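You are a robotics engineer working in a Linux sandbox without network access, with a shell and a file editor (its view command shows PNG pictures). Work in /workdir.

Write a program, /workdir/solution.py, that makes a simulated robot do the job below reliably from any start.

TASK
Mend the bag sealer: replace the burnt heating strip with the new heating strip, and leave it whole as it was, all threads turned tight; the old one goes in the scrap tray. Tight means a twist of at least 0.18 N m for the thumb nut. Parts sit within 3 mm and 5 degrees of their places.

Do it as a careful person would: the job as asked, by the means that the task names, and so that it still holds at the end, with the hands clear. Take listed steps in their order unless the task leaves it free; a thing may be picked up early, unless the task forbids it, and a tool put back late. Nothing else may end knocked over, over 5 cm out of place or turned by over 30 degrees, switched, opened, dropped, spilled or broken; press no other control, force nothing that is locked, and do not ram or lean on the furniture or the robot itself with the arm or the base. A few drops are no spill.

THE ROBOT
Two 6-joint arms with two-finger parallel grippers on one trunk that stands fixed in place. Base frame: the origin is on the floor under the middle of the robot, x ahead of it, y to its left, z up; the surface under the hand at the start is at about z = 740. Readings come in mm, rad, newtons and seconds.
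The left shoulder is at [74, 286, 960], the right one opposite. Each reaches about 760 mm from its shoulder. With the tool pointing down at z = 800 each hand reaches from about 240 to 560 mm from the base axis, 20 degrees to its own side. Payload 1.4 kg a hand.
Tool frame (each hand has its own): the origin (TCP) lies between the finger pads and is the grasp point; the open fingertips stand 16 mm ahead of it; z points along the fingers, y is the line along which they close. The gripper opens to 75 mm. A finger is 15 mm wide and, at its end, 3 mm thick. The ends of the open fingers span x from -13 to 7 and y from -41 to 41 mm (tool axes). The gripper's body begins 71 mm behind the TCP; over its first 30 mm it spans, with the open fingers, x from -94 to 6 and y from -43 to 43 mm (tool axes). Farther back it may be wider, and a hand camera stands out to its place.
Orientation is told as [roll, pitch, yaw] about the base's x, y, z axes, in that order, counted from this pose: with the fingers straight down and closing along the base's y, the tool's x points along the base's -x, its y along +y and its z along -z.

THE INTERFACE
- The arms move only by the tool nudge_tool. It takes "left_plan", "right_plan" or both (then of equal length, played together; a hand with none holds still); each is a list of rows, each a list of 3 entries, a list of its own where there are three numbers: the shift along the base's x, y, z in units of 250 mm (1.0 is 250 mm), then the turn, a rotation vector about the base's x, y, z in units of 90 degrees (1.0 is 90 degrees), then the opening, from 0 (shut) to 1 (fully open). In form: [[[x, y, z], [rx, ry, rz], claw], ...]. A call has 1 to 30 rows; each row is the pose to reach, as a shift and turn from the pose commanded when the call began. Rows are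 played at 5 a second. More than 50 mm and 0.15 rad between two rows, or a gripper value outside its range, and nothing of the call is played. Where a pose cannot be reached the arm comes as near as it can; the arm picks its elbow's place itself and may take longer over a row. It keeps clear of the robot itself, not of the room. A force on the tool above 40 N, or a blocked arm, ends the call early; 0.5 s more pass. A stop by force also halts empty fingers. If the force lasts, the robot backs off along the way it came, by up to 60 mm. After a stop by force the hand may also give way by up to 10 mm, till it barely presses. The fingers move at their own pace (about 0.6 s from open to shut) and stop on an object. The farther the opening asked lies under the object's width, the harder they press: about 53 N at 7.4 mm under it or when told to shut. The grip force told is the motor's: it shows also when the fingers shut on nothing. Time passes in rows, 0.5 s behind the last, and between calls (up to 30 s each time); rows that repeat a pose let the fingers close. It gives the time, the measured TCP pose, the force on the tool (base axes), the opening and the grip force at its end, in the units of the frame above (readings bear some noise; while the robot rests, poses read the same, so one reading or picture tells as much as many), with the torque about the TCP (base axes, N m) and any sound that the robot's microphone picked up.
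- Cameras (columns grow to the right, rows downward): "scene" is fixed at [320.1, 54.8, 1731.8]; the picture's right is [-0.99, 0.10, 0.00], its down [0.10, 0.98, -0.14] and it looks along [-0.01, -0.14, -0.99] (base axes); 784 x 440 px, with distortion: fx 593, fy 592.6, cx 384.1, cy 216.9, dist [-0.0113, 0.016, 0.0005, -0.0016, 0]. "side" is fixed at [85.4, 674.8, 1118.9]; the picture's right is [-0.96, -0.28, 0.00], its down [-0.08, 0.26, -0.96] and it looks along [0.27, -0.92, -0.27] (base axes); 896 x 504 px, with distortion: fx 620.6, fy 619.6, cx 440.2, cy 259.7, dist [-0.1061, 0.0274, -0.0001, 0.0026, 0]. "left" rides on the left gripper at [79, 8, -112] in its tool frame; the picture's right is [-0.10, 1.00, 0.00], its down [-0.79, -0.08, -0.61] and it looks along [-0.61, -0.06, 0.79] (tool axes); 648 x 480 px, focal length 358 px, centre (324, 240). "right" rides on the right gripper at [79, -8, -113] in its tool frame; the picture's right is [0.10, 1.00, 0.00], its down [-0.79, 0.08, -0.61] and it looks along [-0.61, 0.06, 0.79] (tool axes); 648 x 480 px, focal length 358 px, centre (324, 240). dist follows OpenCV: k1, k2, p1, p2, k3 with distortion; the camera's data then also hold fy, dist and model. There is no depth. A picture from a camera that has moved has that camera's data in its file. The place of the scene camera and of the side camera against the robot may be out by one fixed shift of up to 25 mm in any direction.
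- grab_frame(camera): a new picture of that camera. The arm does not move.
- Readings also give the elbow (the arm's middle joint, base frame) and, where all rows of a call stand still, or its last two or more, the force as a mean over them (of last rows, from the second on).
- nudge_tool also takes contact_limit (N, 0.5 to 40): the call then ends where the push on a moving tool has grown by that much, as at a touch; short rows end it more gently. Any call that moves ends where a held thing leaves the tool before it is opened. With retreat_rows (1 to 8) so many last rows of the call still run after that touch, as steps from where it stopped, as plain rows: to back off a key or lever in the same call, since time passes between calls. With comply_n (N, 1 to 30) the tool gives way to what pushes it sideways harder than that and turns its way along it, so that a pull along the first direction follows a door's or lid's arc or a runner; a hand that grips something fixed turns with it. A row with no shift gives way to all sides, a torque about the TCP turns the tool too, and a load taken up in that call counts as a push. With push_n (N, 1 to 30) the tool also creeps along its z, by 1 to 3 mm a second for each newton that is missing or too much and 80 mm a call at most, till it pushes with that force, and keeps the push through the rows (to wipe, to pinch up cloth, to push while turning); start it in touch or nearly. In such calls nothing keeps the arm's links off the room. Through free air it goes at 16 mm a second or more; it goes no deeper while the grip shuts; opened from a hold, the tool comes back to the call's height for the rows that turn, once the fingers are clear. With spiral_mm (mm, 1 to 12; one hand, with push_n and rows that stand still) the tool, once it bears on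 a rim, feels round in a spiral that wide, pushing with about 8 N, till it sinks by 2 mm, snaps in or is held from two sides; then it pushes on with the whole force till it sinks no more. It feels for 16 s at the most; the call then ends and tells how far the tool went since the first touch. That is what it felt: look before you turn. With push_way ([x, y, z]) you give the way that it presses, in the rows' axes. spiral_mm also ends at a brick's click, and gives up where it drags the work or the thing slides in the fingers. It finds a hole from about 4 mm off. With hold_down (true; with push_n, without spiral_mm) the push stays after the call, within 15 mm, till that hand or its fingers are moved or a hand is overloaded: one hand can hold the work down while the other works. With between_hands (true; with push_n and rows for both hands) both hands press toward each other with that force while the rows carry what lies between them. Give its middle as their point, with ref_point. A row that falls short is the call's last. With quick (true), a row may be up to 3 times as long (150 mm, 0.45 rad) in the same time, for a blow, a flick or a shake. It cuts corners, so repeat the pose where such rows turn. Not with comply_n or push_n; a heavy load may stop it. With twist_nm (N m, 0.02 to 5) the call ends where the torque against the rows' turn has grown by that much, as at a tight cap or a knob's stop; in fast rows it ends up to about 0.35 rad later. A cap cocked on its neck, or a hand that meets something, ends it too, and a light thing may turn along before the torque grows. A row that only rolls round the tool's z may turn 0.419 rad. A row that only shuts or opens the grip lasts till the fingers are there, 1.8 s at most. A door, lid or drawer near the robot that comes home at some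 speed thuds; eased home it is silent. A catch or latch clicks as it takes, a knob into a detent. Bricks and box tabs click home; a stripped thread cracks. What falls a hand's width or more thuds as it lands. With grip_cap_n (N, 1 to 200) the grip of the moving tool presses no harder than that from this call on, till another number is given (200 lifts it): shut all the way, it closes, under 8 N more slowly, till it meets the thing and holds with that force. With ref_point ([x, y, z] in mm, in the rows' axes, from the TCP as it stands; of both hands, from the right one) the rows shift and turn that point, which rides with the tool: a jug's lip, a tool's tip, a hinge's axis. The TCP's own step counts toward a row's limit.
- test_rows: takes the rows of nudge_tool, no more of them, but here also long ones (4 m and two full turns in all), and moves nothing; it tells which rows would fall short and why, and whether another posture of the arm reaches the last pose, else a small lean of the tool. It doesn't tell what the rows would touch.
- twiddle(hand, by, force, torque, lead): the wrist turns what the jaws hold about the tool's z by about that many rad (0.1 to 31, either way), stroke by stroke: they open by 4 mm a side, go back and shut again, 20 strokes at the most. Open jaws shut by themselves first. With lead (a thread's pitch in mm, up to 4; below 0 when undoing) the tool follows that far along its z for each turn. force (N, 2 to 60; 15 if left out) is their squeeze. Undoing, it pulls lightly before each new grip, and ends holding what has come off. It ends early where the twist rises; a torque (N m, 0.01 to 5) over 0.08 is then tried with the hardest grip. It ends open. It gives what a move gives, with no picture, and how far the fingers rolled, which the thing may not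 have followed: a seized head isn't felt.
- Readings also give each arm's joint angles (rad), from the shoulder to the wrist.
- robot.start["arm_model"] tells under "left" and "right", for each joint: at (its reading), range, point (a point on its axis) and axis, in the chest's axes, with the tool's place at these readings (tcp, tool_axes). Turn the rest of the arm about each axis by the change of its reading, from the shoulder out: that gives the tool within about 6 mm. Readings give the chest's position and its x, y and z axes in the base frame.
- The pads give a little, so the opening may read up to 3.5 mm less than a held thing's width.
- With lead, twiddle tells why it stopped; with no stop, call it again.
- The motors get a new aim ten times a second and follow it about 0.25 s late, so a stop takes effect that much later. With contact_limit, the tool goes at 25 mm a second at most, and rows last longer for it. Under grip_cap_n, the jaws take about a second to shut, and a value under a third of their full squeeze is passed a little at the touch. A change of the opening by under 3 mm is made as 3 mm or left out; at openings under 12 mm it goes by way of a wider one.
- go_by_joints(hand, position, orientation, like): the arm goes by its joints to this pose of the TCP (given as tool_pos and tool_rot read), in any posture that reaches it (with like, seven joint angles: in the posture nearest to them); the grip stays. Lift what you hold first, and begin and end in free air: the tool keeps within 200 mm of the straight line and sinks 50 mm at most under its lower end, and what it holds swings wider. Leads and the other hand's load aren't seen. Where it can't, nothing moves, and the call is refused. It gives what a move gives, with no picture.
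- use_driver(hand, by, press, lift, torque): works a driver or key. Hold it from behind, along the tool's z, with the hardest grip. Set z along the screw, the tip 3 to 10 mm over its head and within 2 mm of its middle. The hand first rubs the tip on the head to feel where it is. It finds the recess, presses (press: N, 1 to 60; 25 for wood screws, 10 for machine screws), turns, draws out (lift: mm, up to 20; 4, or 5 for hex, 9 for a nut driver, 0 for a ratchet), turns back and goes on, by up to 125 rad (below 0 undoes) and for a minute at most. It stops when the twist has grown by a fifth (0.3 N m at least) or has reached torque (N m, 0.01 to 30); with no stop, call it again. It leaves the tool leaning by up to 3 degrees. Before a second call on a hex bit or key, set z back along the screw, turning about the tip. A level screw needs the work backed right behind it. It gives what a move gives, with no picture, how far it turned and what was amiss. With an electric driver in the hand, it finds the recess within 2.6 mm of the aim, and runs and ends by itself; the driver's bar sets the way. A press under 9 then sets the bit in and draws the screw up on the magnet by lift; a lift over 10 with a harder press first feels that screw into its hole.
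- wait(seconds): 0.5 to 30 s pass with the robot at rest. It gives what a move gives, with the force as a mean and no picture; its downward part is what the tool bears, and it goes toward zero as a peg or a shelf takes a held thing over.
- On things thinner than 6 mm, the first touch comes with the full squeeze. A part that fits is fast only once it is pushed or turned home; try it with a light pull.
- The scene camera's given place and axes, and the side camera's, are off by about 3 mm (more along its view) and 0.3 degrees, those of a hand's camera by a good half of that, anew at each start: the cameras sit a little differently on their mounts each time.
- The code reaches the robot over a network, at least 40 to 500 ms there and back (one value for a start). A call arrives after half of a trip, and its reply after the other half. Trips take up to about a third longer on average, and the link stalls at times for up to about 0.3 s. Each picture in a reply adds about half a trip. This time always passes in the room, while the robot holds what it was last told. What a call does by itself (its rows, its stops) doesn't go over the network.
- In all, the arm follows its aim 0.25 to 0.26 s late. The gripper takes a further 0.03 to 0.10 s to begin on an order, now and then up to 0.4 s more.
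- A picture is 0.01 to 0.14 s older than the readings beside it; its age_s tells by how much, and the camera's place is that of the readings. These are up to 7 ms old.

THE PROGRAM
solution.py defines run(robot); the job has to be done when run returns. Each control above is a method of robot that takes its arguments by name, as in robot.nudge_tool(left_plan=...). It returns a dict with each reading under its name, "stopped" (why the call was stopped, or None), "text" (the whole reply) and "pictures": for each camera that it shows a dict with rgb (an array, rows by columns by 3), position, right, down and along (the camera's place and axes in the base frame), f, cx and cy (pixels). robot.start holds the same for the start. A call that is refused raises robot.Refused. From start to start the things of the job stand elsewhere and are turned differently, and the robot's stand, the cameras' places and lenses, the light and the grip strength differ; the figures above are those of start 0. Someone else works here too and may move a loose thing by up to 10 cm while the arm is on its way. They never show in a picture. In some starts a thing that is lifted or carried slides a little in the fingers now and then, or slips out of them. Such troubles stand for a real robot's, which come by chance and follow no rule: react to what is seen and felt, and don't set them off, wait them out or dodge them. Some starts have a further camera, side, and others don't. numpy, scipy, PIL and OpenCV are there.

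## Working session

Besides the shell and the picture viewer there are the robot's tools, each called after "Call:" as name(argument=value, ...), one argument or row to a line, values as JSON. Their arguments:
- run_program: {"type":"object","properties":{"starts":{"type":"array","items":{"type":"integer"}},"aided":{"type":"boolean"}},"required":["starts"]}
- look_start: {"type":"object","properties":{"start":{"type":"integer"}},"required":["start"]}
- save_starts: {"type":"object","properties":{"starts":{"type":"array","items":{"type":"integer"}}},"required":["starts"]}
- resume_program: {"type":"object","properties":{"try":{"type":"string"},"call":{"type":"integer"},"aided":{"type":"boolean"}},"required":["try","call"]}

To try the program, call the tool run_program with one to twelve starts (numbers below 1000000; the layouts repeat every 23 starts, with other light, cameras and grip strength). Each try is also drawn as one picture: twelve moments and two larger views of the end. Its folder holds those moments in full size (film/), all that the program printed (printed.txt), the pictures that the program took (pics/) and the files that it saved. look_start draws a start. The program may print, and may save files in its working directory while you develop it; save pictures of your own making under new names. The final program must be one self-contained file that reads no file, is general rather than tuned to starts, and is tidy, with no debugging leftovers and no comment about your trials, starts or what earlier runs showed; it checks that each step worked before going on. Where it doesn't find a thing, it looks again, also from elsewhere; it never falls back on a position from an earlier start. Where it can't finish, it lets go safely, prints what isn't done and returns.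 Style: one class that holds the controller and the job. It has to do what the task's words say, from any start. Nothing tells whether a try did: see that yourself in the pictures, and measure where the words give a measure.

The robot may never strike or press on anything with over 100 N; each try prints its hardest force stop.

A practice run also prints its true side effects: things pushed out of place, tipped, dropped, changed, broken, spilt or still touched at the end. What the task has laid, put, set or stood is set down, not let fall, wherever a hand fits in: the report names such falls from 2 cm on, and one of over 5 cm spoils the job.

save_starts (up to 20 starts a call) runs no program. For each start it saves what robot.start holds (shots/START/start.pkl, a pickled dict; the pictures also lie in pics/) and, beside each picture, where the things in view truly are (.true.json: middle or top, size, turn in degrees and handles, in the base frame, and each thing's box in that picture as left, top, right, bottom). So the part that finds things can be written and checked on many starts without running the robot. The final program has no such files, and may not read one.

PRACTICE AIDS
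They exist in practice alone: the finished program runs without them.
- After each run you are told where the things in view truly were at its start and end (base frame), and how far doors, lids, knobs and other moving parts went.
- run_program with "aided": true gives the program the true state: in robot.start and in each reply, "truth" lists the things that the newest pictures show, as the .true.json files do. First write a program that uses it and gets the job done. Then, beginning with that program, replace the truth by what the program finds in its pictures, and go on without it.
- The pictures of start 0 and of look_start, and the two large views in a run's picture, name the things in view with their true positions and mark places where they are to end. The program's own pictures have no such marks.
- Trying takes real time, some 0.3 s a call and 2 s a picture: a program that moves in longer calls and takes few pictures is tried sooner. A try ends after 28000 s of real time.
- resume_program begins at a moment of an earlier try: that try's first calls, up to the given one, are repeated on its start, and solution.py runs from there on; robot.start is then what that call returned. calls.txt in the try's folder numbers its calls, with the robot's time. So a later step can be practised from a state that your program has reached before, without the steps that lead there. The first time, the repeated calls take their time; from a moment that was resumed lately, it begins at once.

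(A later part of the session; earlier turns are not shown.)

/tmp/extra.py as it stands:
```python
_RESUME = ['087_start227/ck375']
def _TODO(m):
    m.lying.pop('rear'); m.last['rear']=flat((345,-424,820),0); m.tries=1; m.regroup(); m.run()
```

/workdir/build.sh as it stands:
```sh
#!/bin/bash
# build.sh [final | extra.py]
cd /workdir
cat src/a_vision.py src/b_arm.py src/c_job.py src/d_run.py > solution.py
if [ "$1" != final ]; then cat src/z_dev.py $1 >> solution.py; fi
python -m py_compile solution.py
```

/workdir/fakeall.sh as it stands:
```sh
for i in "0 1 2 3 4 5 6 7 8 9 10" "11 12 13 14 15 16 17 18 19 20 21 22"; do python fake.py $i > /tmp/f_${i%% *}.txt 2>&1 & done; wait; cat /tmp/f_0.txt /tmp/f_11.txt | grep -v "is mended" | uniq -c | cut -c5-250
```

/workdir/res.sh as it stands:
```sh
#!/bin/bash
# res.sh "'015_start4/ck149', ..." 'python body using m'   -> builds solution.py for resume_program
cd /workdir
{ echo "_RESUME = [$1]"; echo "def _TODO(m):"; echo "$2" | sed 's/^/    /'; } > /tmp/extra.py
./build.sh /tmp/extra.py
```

```bash
cd /workdir; cat runs/091_start70156/printed.txt; grep -n "SETBACK" runs/091_start70156/log.txt | cut -c1-150; n=$(grep -n "no free way" runs/091_start70156/log.txt | head -1 | cut -d: -f1); sed -n "$((n-22)),$((n+3))p" runs/091_start70156/log.txt | cut -c1-220
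```

```text
Setback: no free way for the right hand.
topple rear 2 at 597
Setback: TOPPLED at 656.
The sealer is mended.
cpu 75
174: 374.1 #131 !! SETBACK put no free way for the right hand
 351.8 #121   nudge r n2 d[ 0.   0.  -2.3] r[-0. -0. -0.] {'contact_limit': 15} -> [378.7, -55.1, 763.2] F[-1.1, -1.0, 2.5] M[0.04, 0.01, -0.01] w24.0 43N 
 353.0 #122   nudge r n2 d[ 0.   0.  -2.1] r[-0. -0. -0.] {'contact_limit': 15} -> [378.6, -54.9, 763.1] F[-1.0, 0.0, 3.6] M[0.1, 0.02, 0.0] w24.0 42N 
 354.1 #123   nudge r n2 d[-0.3  0.2  6.5] r[-0.  -0.   0.1]  -> [378.7, -55.4, 763.5] F[-0.4, -0.5, 1.2] M[0.0, 0.01, -0.01] w24.0 43N 
 355.7 #124   nudge r n3 d[ 0.  0. -0.] r[ 0. -0.  0.]  -> [379.0, -55.6, 763.4] F[-0.7, -0.9, -0.5] M[0.0, 0.0, 0.04] w36.9 0N 
 357.2 #125   nudge r n4 d[ 0.3 -0.8 28.4] r[0.1 0.2 0.3]  -> [377.2, -57.6, 786.8] F[-0.1, 0.0, 0.3] M[-0.01, 0.03, -0.03] w36.9 0N 
 357.2 #125 CHECKPOINT put 125
 357.2 #125 CHECKPOINT unscrew 125
 357.2 #125 > park cover
 357.2 #125 > drag_out cover
 357.2 #125 > way_to_hook cover
 357.2 #125 > way_to_park cover
 357.2 #125    spot right [ 240. -440.  751.] [  0.    0.  -90.7] cpu 4.45
 357.2 #125 > approach cover
 365.5 #126   nudge r n12 d[  75.2 -102.9   76.2] r[  1.5  -1.3 -42.3]  -> [453.2, -159.4, 867.1] F[-0.3, 0.3, -0.3] M[0.01, -0.05, 0.02] w32.1 0N 
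 365.5 #127   locate 19 sealer_model span 8 share 0.86 vis 0.61 chg [ 1.27  1.23  0.84 -0.42 -0.24  0.22] sd [0.06 0.03 0.2  0.18 0.21 0.03]
 367.5 #128   nudge r n3 d[ -1.2   1.2 -13.6] r[ 0.1  0.3 -0.2]  -> [453.2, -158.3, 854.7] F[-0.1, -0.1, 0.6] M[-0.03, -0.04, -0.04] w32.1 0N 
 369.4 #129   nudge r n6 d[ -0.5   0.1 -16.7] r[-0.2 -0.   0.2] {'contact_limit': 15} -> [452.0, -158.6, 838.0] F[-0.4, -0.6, 0.5] M[0.02, 0.02, -0.02] w32.1 0N 
 371.0 #130   nudge r n3 d[ 0.  0. -0.] r[-0. -0.  0.]  -> [452.4, -158.4, 837.0] F[-0.7, -0.3, 2.0] M[0.02, 0.06, 0.0] w23.4 54N 
 371.0 #130 > lift
 374.1 #131   nudge r n12 d[-0.  -0.4 41.7] r[ 0.2  0.  -0.2]  -> [449.7, -159.5, 870.7] F[-0.2, 0.1, -1.2] M[-0.04, 0.0, -0.02] w23.4 54N 
 374.1 #131 CHECKPOINT lift 131
 374.1 #131 > put
 374.1 #131 !! SETBACK put no free way for the right hand
 374.1 #131 > regroup
 374.1 #131 > regroup
 379.6 #132   nudge r n8 d[-0.8 -0.3 25.9] r[-0. -0.  0.]  -> [449.3, -159.3, 896.4] F[2.2, 0.5, -0.9] M[-0.06, 0.01, -0.01] w23.4 54N 
```

```bash
cd /workdir; bash fakeall.sh 2>&1 | tail -26 | cut -c1-120; ./res.sh "'091_start70133/ck329'" "m.sent = {h: m.reading(h) for h in SIDE}
m.run()"; grep -c . solution.py
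```

```text
  1 0 ok ->(315,10) ->(300,-50) cover:r0 ->(375,-95) old:r0 ->(326,146) new:r0 cover:r0 front:l25 rear:r10 t722 cpu11 le
  1 1 ok ->(330,145) ->(300,-290) cover:r0 ->(390,85) old:l20 ->(383,282) new:r0 cover:r0 front:l15 rear:r0 t711 cpu11 l
  1 2 ok ->(420,145) ->(300,-290) cover:r0 ->(345,-50) old:l10 ->(366,228) new:r0 cover:r0 front:l15 rear:r10 t714 cpu11
  1 3 ok ->(360,100) ->(285,-260) cover:r0 ->(300,-410) old:r0 ->(375,-80) old:l0 ->(377,194) new:r0 cover:r0 front:l20 
  1 4 ok ->(300,160) ->(300,-260) cover:r0 ->(345,-20) old:l0 ->(344,268) new:r0 cover:r0 front:l15 rear:r0 t708 cpu11 l
  1 5 ok ->(300,175) ->(300,-275) cover:r0 ->(345,-35) old:l0 ->(391,277) new:r0 cover:r0 front:l15 rear:r10 t714 cpu11 
  1 6 ok ->(375,40) ->(375,-50) cover:r0 ->(255,-440) old:r0 ->(300,-125) old:l0 ->(438,143) new:r0 cover:r0 front:l25 r
  1 7 ok ->(345,25) ->(330,-50) cover:r0 ->(375,-95) old:r0 ->(364,136) new:r0 cover:r0 front:r15 rear:r0 t681 cpu9 leaf
  1 8 ok ->(390,175) ->(330,-245) cover:r0 ->(405,-230) old:l10 ->(383,276) new:r0 cover:r0 front:l15 rear:r15 t715 cpu1
  1 9 ok drag new:l15 ->(270,-155) ->(405,250) ->(300,-35) cover:r0 ->(375,55) old:r0 ->(326,144) new:r0 cover:r0 front:
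  1 10 ok ->(315,-35) ->(300,-365) cover:r0 ->(405,55) old:r0 ->(390,-260) old:r30 ->(396,159) new:r0 cover:r0 front:r15
  1 11 ok ->(300,85) ->(345,-320) cover:r0 ->(330,-125) old:l10 ->(361,200) new:r0 cover:r0 front:l15 rear:r15 t691 cpu1
  1 12 ok ->(315,70) ->(330,-5) cover:r0 ->(525,-110) old:r0 ->(319,157) new:r0 cover:r0 front:l15 rear:r0 t688 cpu17 le
  1 13 ok ->(300,85) ->(360,-290) cover:r0 ->(360,-95) old:l20 ->(385,193) new:r0 cover:r0 front:l15 rear:r15 t702 cpu10
  1 14 ok ->(375,145) ->(405,55) cover:r0 ->(270,-395) old:r0 ->(465,40) old:l0 ->(406,271) new:r0 cover:r0 front:l35 re
  1 15 ok ->(330,-5) ->(240,-380) cover:r0 ->(420,70) old:r0 ->(348,146) new:r0 cover:r0 front:r15 rear:r10 t712 cpu12 l
  1 16 ok ->(345,250) ->(345,-335) cover:r0 ->(345,-140) old:r0 ->(338,145) new:r0 cover:r0 front:l15 rear:r15 t683 cpu1
  1 17 ok ->(420,370) ->(300,-200) cover:r0 ->(330,-320) old:l0 ->(461,255) new:r0 cover:r0 front:l15 rear:r10 t731 cpu1
  1 18 ok ->(375,40) ->(300,-350) cover:r0 ->(345,-185) old:r0 ->(336,150) new:r0 cover:r0 front:r15 rear:r15 t693 cpu10
  1 19 ok ->(345,10) ->(315,-380) cover:r0 ->(360,-200) old:r0 ->(361,126) new:r0 cover:r0 front:r15 rear:r10 t710 cpu9 
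  1 20 ok ->(390,85) ->(420,-320) cover:r0 ->(360,-515) old:r0 ->(405,10) old:l0 ->(433,180) new:r0 cover:r0 front:r30 r
  1 21 ok ->(420,250) ->(375,-275) cover:r0 ->(375,-80) old:r0 ->(347,146) new:r0 cover:r0 front:l15 rear:r10 t704 cpu9 
  1 22 ok ->(315,85) ->(315,-380) cover:r0 ->(330,-200) old:r0 ->(390,85) old:l0 ->(338,276) new:r0 cover:r0 front:l15 r
1847
```

Call:
resume_program(
  try="091_start70133",
  call=329,
)

```text
start 70133: the program ran to its end; ended at 1454 s after 304 calls; force stops 0; side effects: none; picture: runs/092_start70133/film.png
truly, at the start (base frame, mm): bag sealer middle [460.0, -120.0, 803.0], turned -104.0 degrees; new heating strip middle [254.0, -145.0, 748.0], turned 95.0 degrees; strip cover middle [471.0, -94.0, 823.0], turned -104.0 degrees; thumb nut middle [497.0, 11.0, 836.0], turned -104.0 degrees; thumb nut middle [445.0, -199.0, 836.0], turned -104.0 degrees; scrap tray top [438.0, 143.0, 744.0], turned -180.0 degrees; sealer arm middle [398.0, -387.0, 958.0], turned to 140.0 degrees (shut 0.0, open 140.0); spares tray middle [281.0, -122.0, 748.0], turned -84.0 degrees; scrap tray middle [438.0, 143.0, 748.0], turned -180.0 degrees; bag sealer leaflet middle [722.0, -174.0, 873.0], turned -100.0 degrees
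truly, at the end (base frame, mm): bag sealer middle [460.0, -120.0, 803.0], turned -104.0 degrees; new heating strip middle [471.0, -93.0, 821.0], turned 76.0 degrees; strip cover middle [471.0, -94.0, 823.0], turned -104.0 degrees; thumb nut middle [445.0, -199.0, 836.0], turned 56.0 degrees; thumb nut middle [496.0, 11.0, 836.0], turned -61.0 degrees; burnt heating strip middle [456.0, 140.0, 748.0], turned 1.0 degrees; scrap tray top [438.0, 143.0, 744.0], turned -180.0 degrees; sealer arm middle [398.0, -387.0, 958.0], turned to 140.0 degrees (shut 0.0, open 140.0); spares tray middle [281.0, -122.0, 748.0], turned -84.0 degrees; scrap tray middle [438.0, 143.0, 748.0], turned -180.0 degrees
truly, parts that move: sealer arm turns from 0 (shut) to 140 (open) degrees: 140 at the start, 140 to 140 on the way, 140 at the end
resume 091_start70133/ck329.pkl 8.8
Setback: the right arm was stopped on its way.
Setback: the right arm was stopped on its way.
Setback: the right arm was stopped on its way.
Setback: the right arm was stopped on its way.
The sealer is mended.
cpu 54
```

```bash
cd /workdir; grep -n "SETBACK" runs/092_start70133/log.txt | cut -c1-150; for n in $(grep -n "was stopped on its way" runs/092_start70133/log.txt | cut -d: -f1); do sed -n "$((n-5)),$((n))p" runs/092_start70133/log.txt | cut -c1-250; echo; done
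```

```text
201: 930.5 #409 !! SETBACK put the right arm was stopped on its way
209: 934.0 #412 !! SETBACK regroup the right arm was stopped on its way
217: 937.7 #415 !! SETBACK regroup the right arm was stopped on its way
225: 940.9 #418 !! SETBACK regroup the right arm was stopped on its way
 923.8 #407 > lift
 926.4 #408   nudge r n9 d[ 0.3 -0.3 29.3] r[-0.4 -0.1  0.2]  -> [290.0, -358.7, 785.5] F[0.1, -0.2, -0.6] M[-0.03, 0.0, 0.0] w23.8 54N 
 926.4 #408 CHECKPOINT lift 408
 926.4 #408 > put
 930.5 #409   nudge r n22 d[ 3.9 16.1 13.2] r[-45.9 -15.9  21.7]  -> [268.2, -337.8, 809.9] F[0.3, -0.7, 0.8] M[0.02, 0.01, -0.01] w23.8 54N ["right hand out of reach, approached as far as the arm can: row 8 (row 8: the arm would meet the robot's bod
 930.5 #409 !! SETBACK put the right arm was stopped on its way

 931.6 #410   nudge r n10 d[-11.1   2.2  32.9] r[-0.  0.  0.]  -> [268.1, -337.3, 810.4] F[-0.3, -0.6, -0.6] M[0.0, 0.03, 0.01] w23.8 53N ["right hand out of reach, approached as far as the arm can: row 2 (row 2: the arm would meet the robot's body; 
 931.6 #411   locate 53 sealer_model span 10 share 0.92 vis 0.28 chg [ 1.47  0.26 -0.46 -0.   -0.   -1.22] sd [0.31 1.13 2.01 0.3  0.29 0.21]
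 931.6 #411   locate 54 sealer_model span 10 share 0.41 vis 0.3 chg [-3.86  4.28  4.76  0.01 -0.02  1.36] sd [2.75 2.73 5.44 0.3  0.3  0.33]
 931.6 #411   locate 55 sealer_model span 10 share 0.6 vis 0.3 chg [-0.38  0.57  1.17 -0.01 -0.03  2.76] sd [1.08 5.57 9.75 0.3  0.3  0.22]
 934.0 #412   nudge r n22 d[ 51.1 277.7 117.5] r[-17.3 -25.2 130.2]  -> [267.4, -336.6, 812.6] F[-1.4, -0.8, -0.4] M[0.0, 0.01, 0.0] w23.8 53N ["right hand out of reach, approached as far as the arm can: row 1 (row 1: the arm would meet the robot's b
 934.0 #412 !! SETBACK regroup the right arm was stopped on its way

 935.3 #413   nudge r n8 d[-0.2  0.1 28.2] r[-0.  0.  0.]  -> [267.6, -336.1, 818.4] F[0.0, -0.3, -1.0] M[0.0, -0.02, 0.02] w23.8 54N ["right hand out of reach, approached as far as the arm can: row 3 (row 3: the arm would meet the robot's body; shor
 935.3 #414   locate 56 sealer_model span 10 share 0.94 vis 0.44 chg [ 1.51  0.78  0.38 -0.09  0.01 -1.21] sd [0.28 1.   1.87 0.24 0.29 0.18]
 935.3 #414   locate 57 sealer_model span 10 share 0.42 vis 0.29 chg [-4.3   2.93  7.64  0.01 -0.04  1.38] sd [2.93 2.87 5.8  0.3  0.3  0.33]
 935.3 #414   locate 58 sealer_model span 10 share 0.58 vis 0.31 chg [-0.44  0.19  1.91 -0.01 -0.03  2.76] sd [1.03 5.11 8.97 0.3  0.3  0.21]
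 937.7 #415   nudge r n22 d[ 51.5 276.7 109.9] r[-17.2 -25.3 130.1]  -> [267.6, -336.2, 818.5] F[0.6, -0.7, -1.3] M[0.0, -0.02, -0.01] w23.8 54N ["right hand out of reach, approached as far as the arm can: row 1 (row 1: the arm would meet the robot's
 937.7 #415 !! SETBACK regroup the right arm was stopped on its way

 938.5 #416   nudge r n8 d[-0.2  0.1 28.2] r[-0.  0.  0.]  -> [267.6, -336.2, 818.5] F[-0.5, 0.4, -1.5] M[0.01, 0.01, -0.01] w23.8 54N ["right hand out of reach, approached as far as the arm can: row 1 (row 1: the arm would meet the robot's body; sho
 938.5 #417   locate 59 sealer_model span 10 share 0.93 vis 0.38 chg [ 1.46  0.39 -0.31 -0.08 -0.   -1.2 ] sd [0.3  1.08 2.   0.26 0.29 0.2 ]
 938.5 #417   locate 60 sealer_model span 10 share 0.36 vis 0.35 chg [12.21  4.77  4.43  0.    0.03  1.5 ] sd [2.53 2.59 5.25 0.3  0.29 0.29]
 938.5 #417   locate 61 sealer_model span 10 share 0.54 vis 0.4 chg [-0.54 -0.25  2.68  0.01 -0.02  2.77] sd [0.72 3.08 5.63 0.29 0.3  0.21]
 940.9 #418   nudge r n22 d[ 51.5 276.7 107.7] r[-17.2 -25.3 130.1]  -> [267.7, -336.2, 818.5] F[-0.1, 0.1, -0.7] M[0.01, 0.01, 0.03] w23.8 54N ["right hand out of reach, approached as far as the arm can: row 1 (row 1: the arm would meet the robot's 
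 940.9 #418 !! SETBACK regroup the right arm was stopped on its way
```

```bash
cd /workdir; sed -n 186,200p runs/092_start70133/log.txt | cut -c1-200; sed -n 226,262p runs/092_start70133/log.txt | grep -v locate | cut -c1-250; grep -n "^ *409\|^409\|^ *410" runs/092_start70133/calls.txt | cut -c1-600; sed -n '/    def play/,/    def aloft/p' src/c_job.py; cat src/b_arm.py
```

```text
 916.9 #402   nudge r n3 d[ 0.   1.2 -4.6] r[-0.2 -2.2 15. ]  -> [296.0, -358.1, 786.8] F[0.3, 0.3, -0.5] M[-0.03, 0.0, -0.02] w48.7 0N 
 916.9 #403   locate 48 contour_model span 8 share 0.86 vis 1.0 chg [ 0.24 -5.27 -2.49 -1.86 -0.72  0.55] sd [0.08 1.47 0.72 6.07 0.66 0.27]
 916.9 #403   locate 49 contour_model span 8 share 0.2 vis 1.0 chg [ 0.77 -4.92  0.73 -1.86  0.81 -6.92] sd [0.39 2.14 2.36 8.82 1.33 0.8 ]
 916.9 #403   locate 50 contour_model span 8 share 0.33 vis 1.0 chg [-1.25  0.72  1.56 -1.77  4.13 15.8 ] sd [0.62 2.02 2.64 8.49 2.22 1.93]
 916.9 #403   locate 51 contour_model span 8 share 0.33 vis 1.0 chg [ -0.77   1.32   3.54  -1.     0.45 -17.34] sd [0.67 2.19 2.01 9.42 4.07 1.3 ]
 916.9 #403   locate 52 contour_model span 8 share 0.25 vis 1.0 chg [-2.32  3.9  -2.67  0.61 -0.71 -0.56] sd [0.4  2.19 1.77 9.04 2.63 0.8 ]
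 918.5 #404   nudge r n2 d[-5.7 -0.3  2.9] r[-0.   0.1  0.7]  -> [289.9, -356.7, 788.0] F[0.9, -1.5, -0.4] M[-0.02, 0.03, -0.01] w48.7 0N 
 921.0 #405   nudge r n9 d[  0.1  -0.8 -30.4] r[-0.2 -0.4 -0.2] {'contact_limit': 15} -> [290.2, -357.9, 760.5] F[0.2, -0.5, 0.3] M[-0.01, 0.0, -0.01] w48.7 0N 
 922.2 #406   nudge r n2 d[ 0.  -0.  -1.9] r[-0.  0.  0.] {'contact_limit': 15} -> [290.2, -358.1, 758.2] F[-0.4, -0.6, -0.1] M[-0.01, 0.0, -0.01] w48.7 0N 
 923.8 #407   nudge r n3 d[ 0. -0. -0.] r[-0.  0.  0.]  -> [290.4, -358.8, 757.7] F[0.5, -0.4, -0.6] M[0.01, 0.02, -0.01] w23.8 54N 
 923.8 #407 > lift
 926.4 #408   nudge r n9 d[ 0.3 -0.3 29.3] r[-0.4 -0.1  0.2]  -> [290.0, -358.7, 785.5] F[0.1, -0.2, -0.6] M[-0.03, 0.0, 0.0] w23.8 54N 
 926.4 #408 CHECKPOINT lift 408
 926.4 #408 > put
 930.5 #409   nudge r n22 d[ 3.9 16.1 13.2] r[-45.9 -15.9  21.7]  -> [268.2, -337.8, 809.9] F[0.3, -0.7, 0.8] M[0.02, 0.01, -0.01] w23.8 54N ["right hand out of reach, approached as far as the arm can
 940.9 #418 > regroup
 940.9 #418 > regroup
 943.2 #419   nudge r n8 d[-0.2  0.1 28.2] r[-0.  0.  0.]  -> [267.4, -335.2, 847.0] F[0.6, 0.7, 0.4] M[0.01, -0.01, 0.02] w23.8 54N 
 949.8 #421   nudge r n22 d[ 53.9 291.2  91.6] r[-18.3 -26.7 137.3]  -> [321.5, -44.4, 940.3] F[1.1, 1.5, 0.9] M[0.02, 0.02, 0.01] w23.8 54N 
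 954.4 #422   nudge r n19 d[ -74.7 -292.7   51.4] r[-6.8 -4.5  0.2]  -> [248.2, -335.9, 990.3] F[-0.7, -0.6, -0.4] M[-0.03, -0.02, -0.02] w23.8 54N 
 954.4 #425 > set_aside
 954.4 #425 > way_to_park rear
 954.4 #425    spot right [ 285. -350.  766.] [   0.     0.  -120.4] cpu 1.11
 954.4 #425 > put
 962.4 #426   nudge r n22 d[ 51.4   5.8 -66.1] r[  19.     6.  -119.4]  -> [299.5, -331.5, 926.8] F[-0.8, 0.4, -0.3] M[-0.05, 0.04, -0.04] w23.8 54N 
 964.8 #427   nudge r n8 d[ -10.   -28.1 -139.2] r[13.3 -6.2  0.6]  -> [288.9, -362.3, 787.2] F[0.3, 0.3, 0.2] M[-0.01, 0.0, 0.01] w23.8 54N 
 966.1 #428   nudge r n3 d[  0.6   2.6 -13.7] r[ 0.2 -0.2 -0.1]  -> [289.1, -359.5, 772.9] F[-0.7, 0.0, -0.5] M[0.0, 0.01, 0.03] w23.8 54N 
 967.8 #429   nudge r n5 d[  0.3  -0.1 -14.8] r[-0.4  0.1  0.2] {'contact_limit': 15} -> [289.2, -358.7, 758.4] F[-0.1, -0.1, 0.4] M[0.01, -0.03, 0.0] w23.8 54N 
 968.9 #430   nudge r n2 d[-0.4  1.   0. ] r[ 0.2 -0.2 -0.2]  -> [289.5, -357.3, 758.6] F[-0.3, 0.3, -0.2] M[0.0, 0.02, 0.03] w23.8 54N 
 970.4 #431   nudge r n3 d[ 0. -0. -0.] r[-0.  0.  0.]  -> [289.0, -356.9, 758.4] F[-0.4, 0.0, -0.3] M[-0.03, -0.01, 0.02] w36.8 0N 
 971.9 #432   nudge r n4 d[-0.3  1.9 28.3] r[ 0.4  0.1 -0.1]  -> [289.0, -354.5, 784.7] F[-0.4, 0.3, -1.2] M[0.02, 0.0, 0.01] w36.8 0N 
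 971.9 #432 CHECKPOINT put 432
 971.9 #432 > find_things
 978.0 #433   nudge r n22 d[-10.8 100.3 204.6] r[-34.9 -15.1 107.1]  -> [280.0, -252.9, 990.3] F[0.2, 0.5, -0.7] M[-0.02, -0.01, -0.02] w36.8 0N 
 979.6 #434   nudge r n4 d[-33.2 -84.2   1.4] r[-0.5  1.4  9.9]  -> [246.3, -339.7, 992.2] F[0.8, -0.1, 0.3] M[-0.01, 0.02, 0.0] w36.8 0N 
409:409 930.5 s nudge_tool
410:410 931.6 s nudge_tool
    def play(self, hand, poses, openings=None, touching=False, **options):
        """Take a hand through poses, five a second. Returns why the robot stopped, if it did.

        What the hand falls short in free air is made up for from the next move on: wholly after a
        long move, where it is sag, and in part after a short one, where it is mostly friction.
        """
        openings = np.broadcast_to(self.opening[hand] if openings is None else openings, len(poses))
        self.opening[hand] = float(openings[-1])
        for first in range(0, len(poses), 22):
            sent, aims = self.sent[hand], [self.as_read(hand, pose) for pose in poses[first:first + 22]]
            steps = [step_to(sent, aim) for aim in aims]
            rows = [[(step[:3] / 250).tolist(), (step[3:] / (90 * DEG)).tolist(), float(opening) / 75]
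                    for step, opening in zip(steps, openings[first:])]
            try:
                self.state = self.robot.nudge_tool(**{f"{hand}_plan": rows}, **options)
            except self.robot.Refused as refusal:
                raise Setback(f"the {hand} arm refused a move: {refusal}") from refusal
            share = np.r_[np.full(3, min(1, 0.4 + np.linalg.norm(steps[-1][:3]) / 120)), 1, 1, 1]
            share = 1 if self.state["stopped"] else 0 if touching else share
            self.sent[hand] = stepped(aims[-1], share * step_to(aims[-1], self.reading(hand)))
            if self.state["stopped"] or np.linalg.norm(step_to(aims[-1], self.reading(hand))[:3]) > 25:
                break
        self.check_grip()
        return self.state["stopped"]

    def check_grip(self):
        if self.held and self.state[f"{self.held.hand}_grip_width"] < 2 * self.parts[self.held.name].half[1] - 6.5:
            self.last[self.held.name] = self.tool(self.held.hand) @ self.held.pose
            self.stray, self.held = self.held.name, None
            self.lying.pop(self.stray, None)
            raise Setback(f"the {self.parts[self.stray].title} slipped out of the fingers")

    def go(self, hand, pose, opening=None, step=35.0, **options):
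        return self.play(hand, between(self.aim(hand), pose, step) + [pose], opening, **options)

    def off(self, hand, pose):
        """From the fingertips to where they would be at a pose."""
        return at(pose, TIP) - at(self.tool(hand), TIP)

    def settle(self, hand, pose, within, opening=None, step=12.0):
        for _ in range(4):
            self.go(hand, pose, opening, step)
            if np.linalg.norm(self.off(hand, pose)[:2]) < within:
                break

    def set_fingers(self, hand, opening):
        self.play(hand, [self.aim(hand)] * 3, opening, True)

    def rise(self, hand, height, step):
        """Raise a hand from where it is; close to the robot's body, also away from that."""
        tool = self.tool(hand)
        self.go(hand, frame((0.5 * height * (tool[0, 3] < 205), 0, height)) @ tool, step=step)

    def aloft(self, hand, pose):


# ---------------------------------------------------------------- the arms

SIDE = {"left": 1, "right": -1}
OTHER = {"left": "right", "right": "left"}
TIP = np.array([2.0, 0.0, 16.0])          # the middle between the fingertips, in the tool frame
DOWN = np.diag([-1.0, 1.0, -1.0])
BODY = [(np.eye(4), (-200, -600, 792), (160, 600, 839))] + [
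    (frame((60, 300 * side, 0)), (-50, -60, 0), (70, 60, 1020)) for side in (1, -1)]
STAND = (168, 862), (164, 792), (140, TABLE)    # x and z of the edges of the robot's stand and of the table under it


def hand_pose(tip, yaw, lean=0.0, tilt=0.0):
    """The tool with its fingertips at a point; they lean away from the camera and tilt sideways (degrees)."""
    axes = turn([0, 0, yaw]) @ turn([tilt * DEG, 0, 0]) @ turn([0, -lean * DEG, 0]) @ DOWN
    return frame(tip, axes) @ frame(-TIP)


def raised(pose, height):
    return frame(height * UP) @ pose


def step_to(start, goal):
    """The shift and the turn, along and about the base's axes, from one pose to another."""
    return np.r_[goal[:3, 3] - start[:3, 3], turn_of(goal[:3, :3] @ start[:3, :3].T)]


def stepped(pose, step):
    return frame(pose[:3, 3] + step[:3], turn(step[3:]) @ pose[:3, :3])


def between(start, goal, pace=35.0):
    """Poses on the straight way from one pose to another."""
    step = step_to(start, goal)
    count = max(1, int(np.ceil(max(np.linalg.norm(step[:3]) / pace, np.linalg.norm(step[3:]) / 0.13))))
    return [stepped(start, step * i / count) for i in range(1, count + 1)]


def random_poses(hand, count, seed):
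    """Tool poses scattered over the near part of the table."""
    draws = np.random.default_rng(seed).uniform((180, -50, 800, -1.7, -5), (380, 520, 980, 1.7, 25), (count, 5))
    return [hand_pose((x, y * SIDE[hand], z), yaw + np.arctan2((y - 300) * SIDE[hand], x - 60), lean)
            for x, y, z, yaw, lean in draws]


def detour(start, goal, is_free, targets):
    """The stops on a free way to a goal, or None: a tree grows from each end toward the targets, till they meet."""
    def grow(tree, target):
        path = min(tree, key=lambda path: np.linalg.norm((path[-1] - target) * (70, 70, 70, 1)))
        poses = between(path[-1], target, 15)
        free = list(takewhile(is_free, poses))
        tree += [path + [pose] for pose in free[::-3]]
        return path + free[-1:], len(free) == len(poses)

    def shortened(stops):
        if len(stops) < 3:
            return stops[1:]
        skip = next((k for k in range(len(stops) - 1, 1, -1) if all(map(is_free, between(stops[0], stops[k], 15)))), 1)
        return [stops[skip]] + shortened(stops[skip:])

    trees = [[start]], [[goal]]
    for count, target in enumerate(targets):
        first, _ = grow(trees[count % 2], target)
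        second, met = grow(trees[1 - count % 2], first[-1])
        if met:
            return shortened((first + second[-2::-1])[::-1 if count % 2 else 1])
    return None


def linkage(hand, pose):
    """The arm at a tool pose: a point on each joint's axis, the axes, and about how many mm it keeps off its limits."""
    x, z = pose[:3, 0], pose[:3, 2]
    base, wrist = np.array([60.0, 300 * SIDE[hand], 960]), at(pose, (-43.8, 0, -166.4))
    out, across, _ = turn([0, 0, np.arctan2(*(wrist - base)[1::-1])]).T
    pitch = np.arctan2(z @ out, z[2]) % (2 * np.pi)
    shoulder, crook = base + 20 * out, wrist - 74 * (np.sin(pitch) * out + np.cos(pitch) * UP)
    stretch = np.linalg.norm(crook - shoulder)
    knee = np.arccos(np.clip((stretch ** 2 - 264 ** 2 - 252.2 ** 2) / (2 * 264 * 252.2), -1, 1))
    upper = (np.arctan2((crook - shoulder) @ out, crook[2] - 960)
             - np.arctan2(252.2 * np.sin(knee), 264 + 252.2 * np.cos(knee)))
    elbow = shoulder + 264 * (np.sin(upper) * out + np.cos(upper) * UP)
    sway = np.cos(pitch) * out - np.sin(pitch) * UP
    roll = np.arctan2(-sway @ pose[:3, 1], sway @ x)
    angles = 2.7 - knee, 1.46 - abs(pitch - upper - knee - 0.24), np.arccos(abs(z @ across)) - 0.15, 1.97 - abs(roll)
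    ease = min(503 - stretch, 200 * min(angles))
    return np.array([base, shoulder, elbow, crook, wrist, wrist]), np.array([UP, across, across, across, sway, z]), ease


def bend(hand, pose, offsets):
    """What takes a pose as the motors read it to the true one, when the joints are off by these angles."""
    points, axes, _ = linkage(hand, pose)
    whole = np.eye(4)
    for point, axis, angle in zip(points, axes, offsets):
        swing = turn(axis * angle)
        whole = whole @ frame(point - swing @ point, swing)
    return whole


def behind_stand(eye, rays):
    """Which rays from a camera run into the robot's stand, or pass the table's edge."""
    slope = rays[..., 0] / np.maximum(-rays[..., 2], 1e-6)
    return np.any([eye[0] + slope * max(0, eye[2] - z) < x for x, z in STAND], axis=0)


def arm_balls(hand, pose, opening):
    """Balls (x, y, z, radius) that fill the hand and the arm."""
    finger = np.array([(2, -2, 10, 5), (0, 4, -12, 9), (-25, 2, -14, 7), (0, 12, -32, 11), (-48, 5, -32, 9),
                       (0, 21, -52, 13), (-45, 14, -55, 13), (-84, 6, -55, 12)], float) + (0, opening / 2, 0, 0)
    half = np.vstack([finger, (0, 31, -80, 18), (-84, 31, -80, 18)])
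    balls = np.vstack([half, half * (1, -1, 1, 1), (79, 0, -112, 34), (35, 0, -112, 15), (-44, 0, -110, 40)])
    balls[:, :3] = at(pose, balls[:, :3])
    (_, _, elbow, crook, wrist, _), axes, _ = linkage(hand, pose)
    links = [wrist, wrist - 45 * axes[4], crook - 25 * axes[4], *np.linspace(crook, elbow, 4, endpoint=False)]
    return np.vstack([balls, np.column_stack([links, np.full(len(links), 42.0)])])


def gap(balls, blocks):
    """The least distance between balls and blocks (pose, low corner, high corner); one for each set of balls."""
    least = np.inf
    for pose, low, high in blocks:
        local = at(inv(pose), balls[..., :3])
        out = np.maximum(low - local, local - high)
        apart = np.linalg.norm(np.maximum(out, 0), axis=-1) + np.minimum(out.max(-1), 0) - balls[..., 3]
        least = np.minimum(least, apart.min(-1))
    return least
```

```bash
cd /workdir; grep -l "would meet the robot" runs/0[6-9]*/log.txt | wc -l; ls -d runs/0[6-9]*/ | wc -l; grep -c "would meet the robot" runs/0[6-9]*/log.txt | grep -v ":0"
```

```text
15
183
runs/076_start216/log.txt:1
runs/078_start46032/log.txt:3
runs/078_start46147/log.txt:5
runs/079_start46170/log.txt:2
runs/080_start46170/log.txt:2
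runs/082_start46193/log.txt:12
runs/082_start46285/log.txt:1
runs/083_start46193/log.txt:1
runs/083_start46285/log.txt:1
runs/083_start46423/log.txt:1
runs/084_start46423/log.txt:1
runs/085_start46285/log.txt:4
runs/086_start46285/log.txt:8
runs/091_start70227/log.txt:5
runs/092_start70133/log.txt:7
```

```bash
cd /workdir; rm -rf src_bak20; cp -r src src_bak20; ./build.sh final; awk 'length>120' solution.py | wc -l; wc -l solution.py; grep -n "open(\|truth\|DEV" solution.py; python3 -m pyflakes solution.py 2>/dev/null | head; md5sum solution.py
```

```text
0
2007 solution.py
4254ab55d83c045d77878da81c9bfa88  solution.py
```

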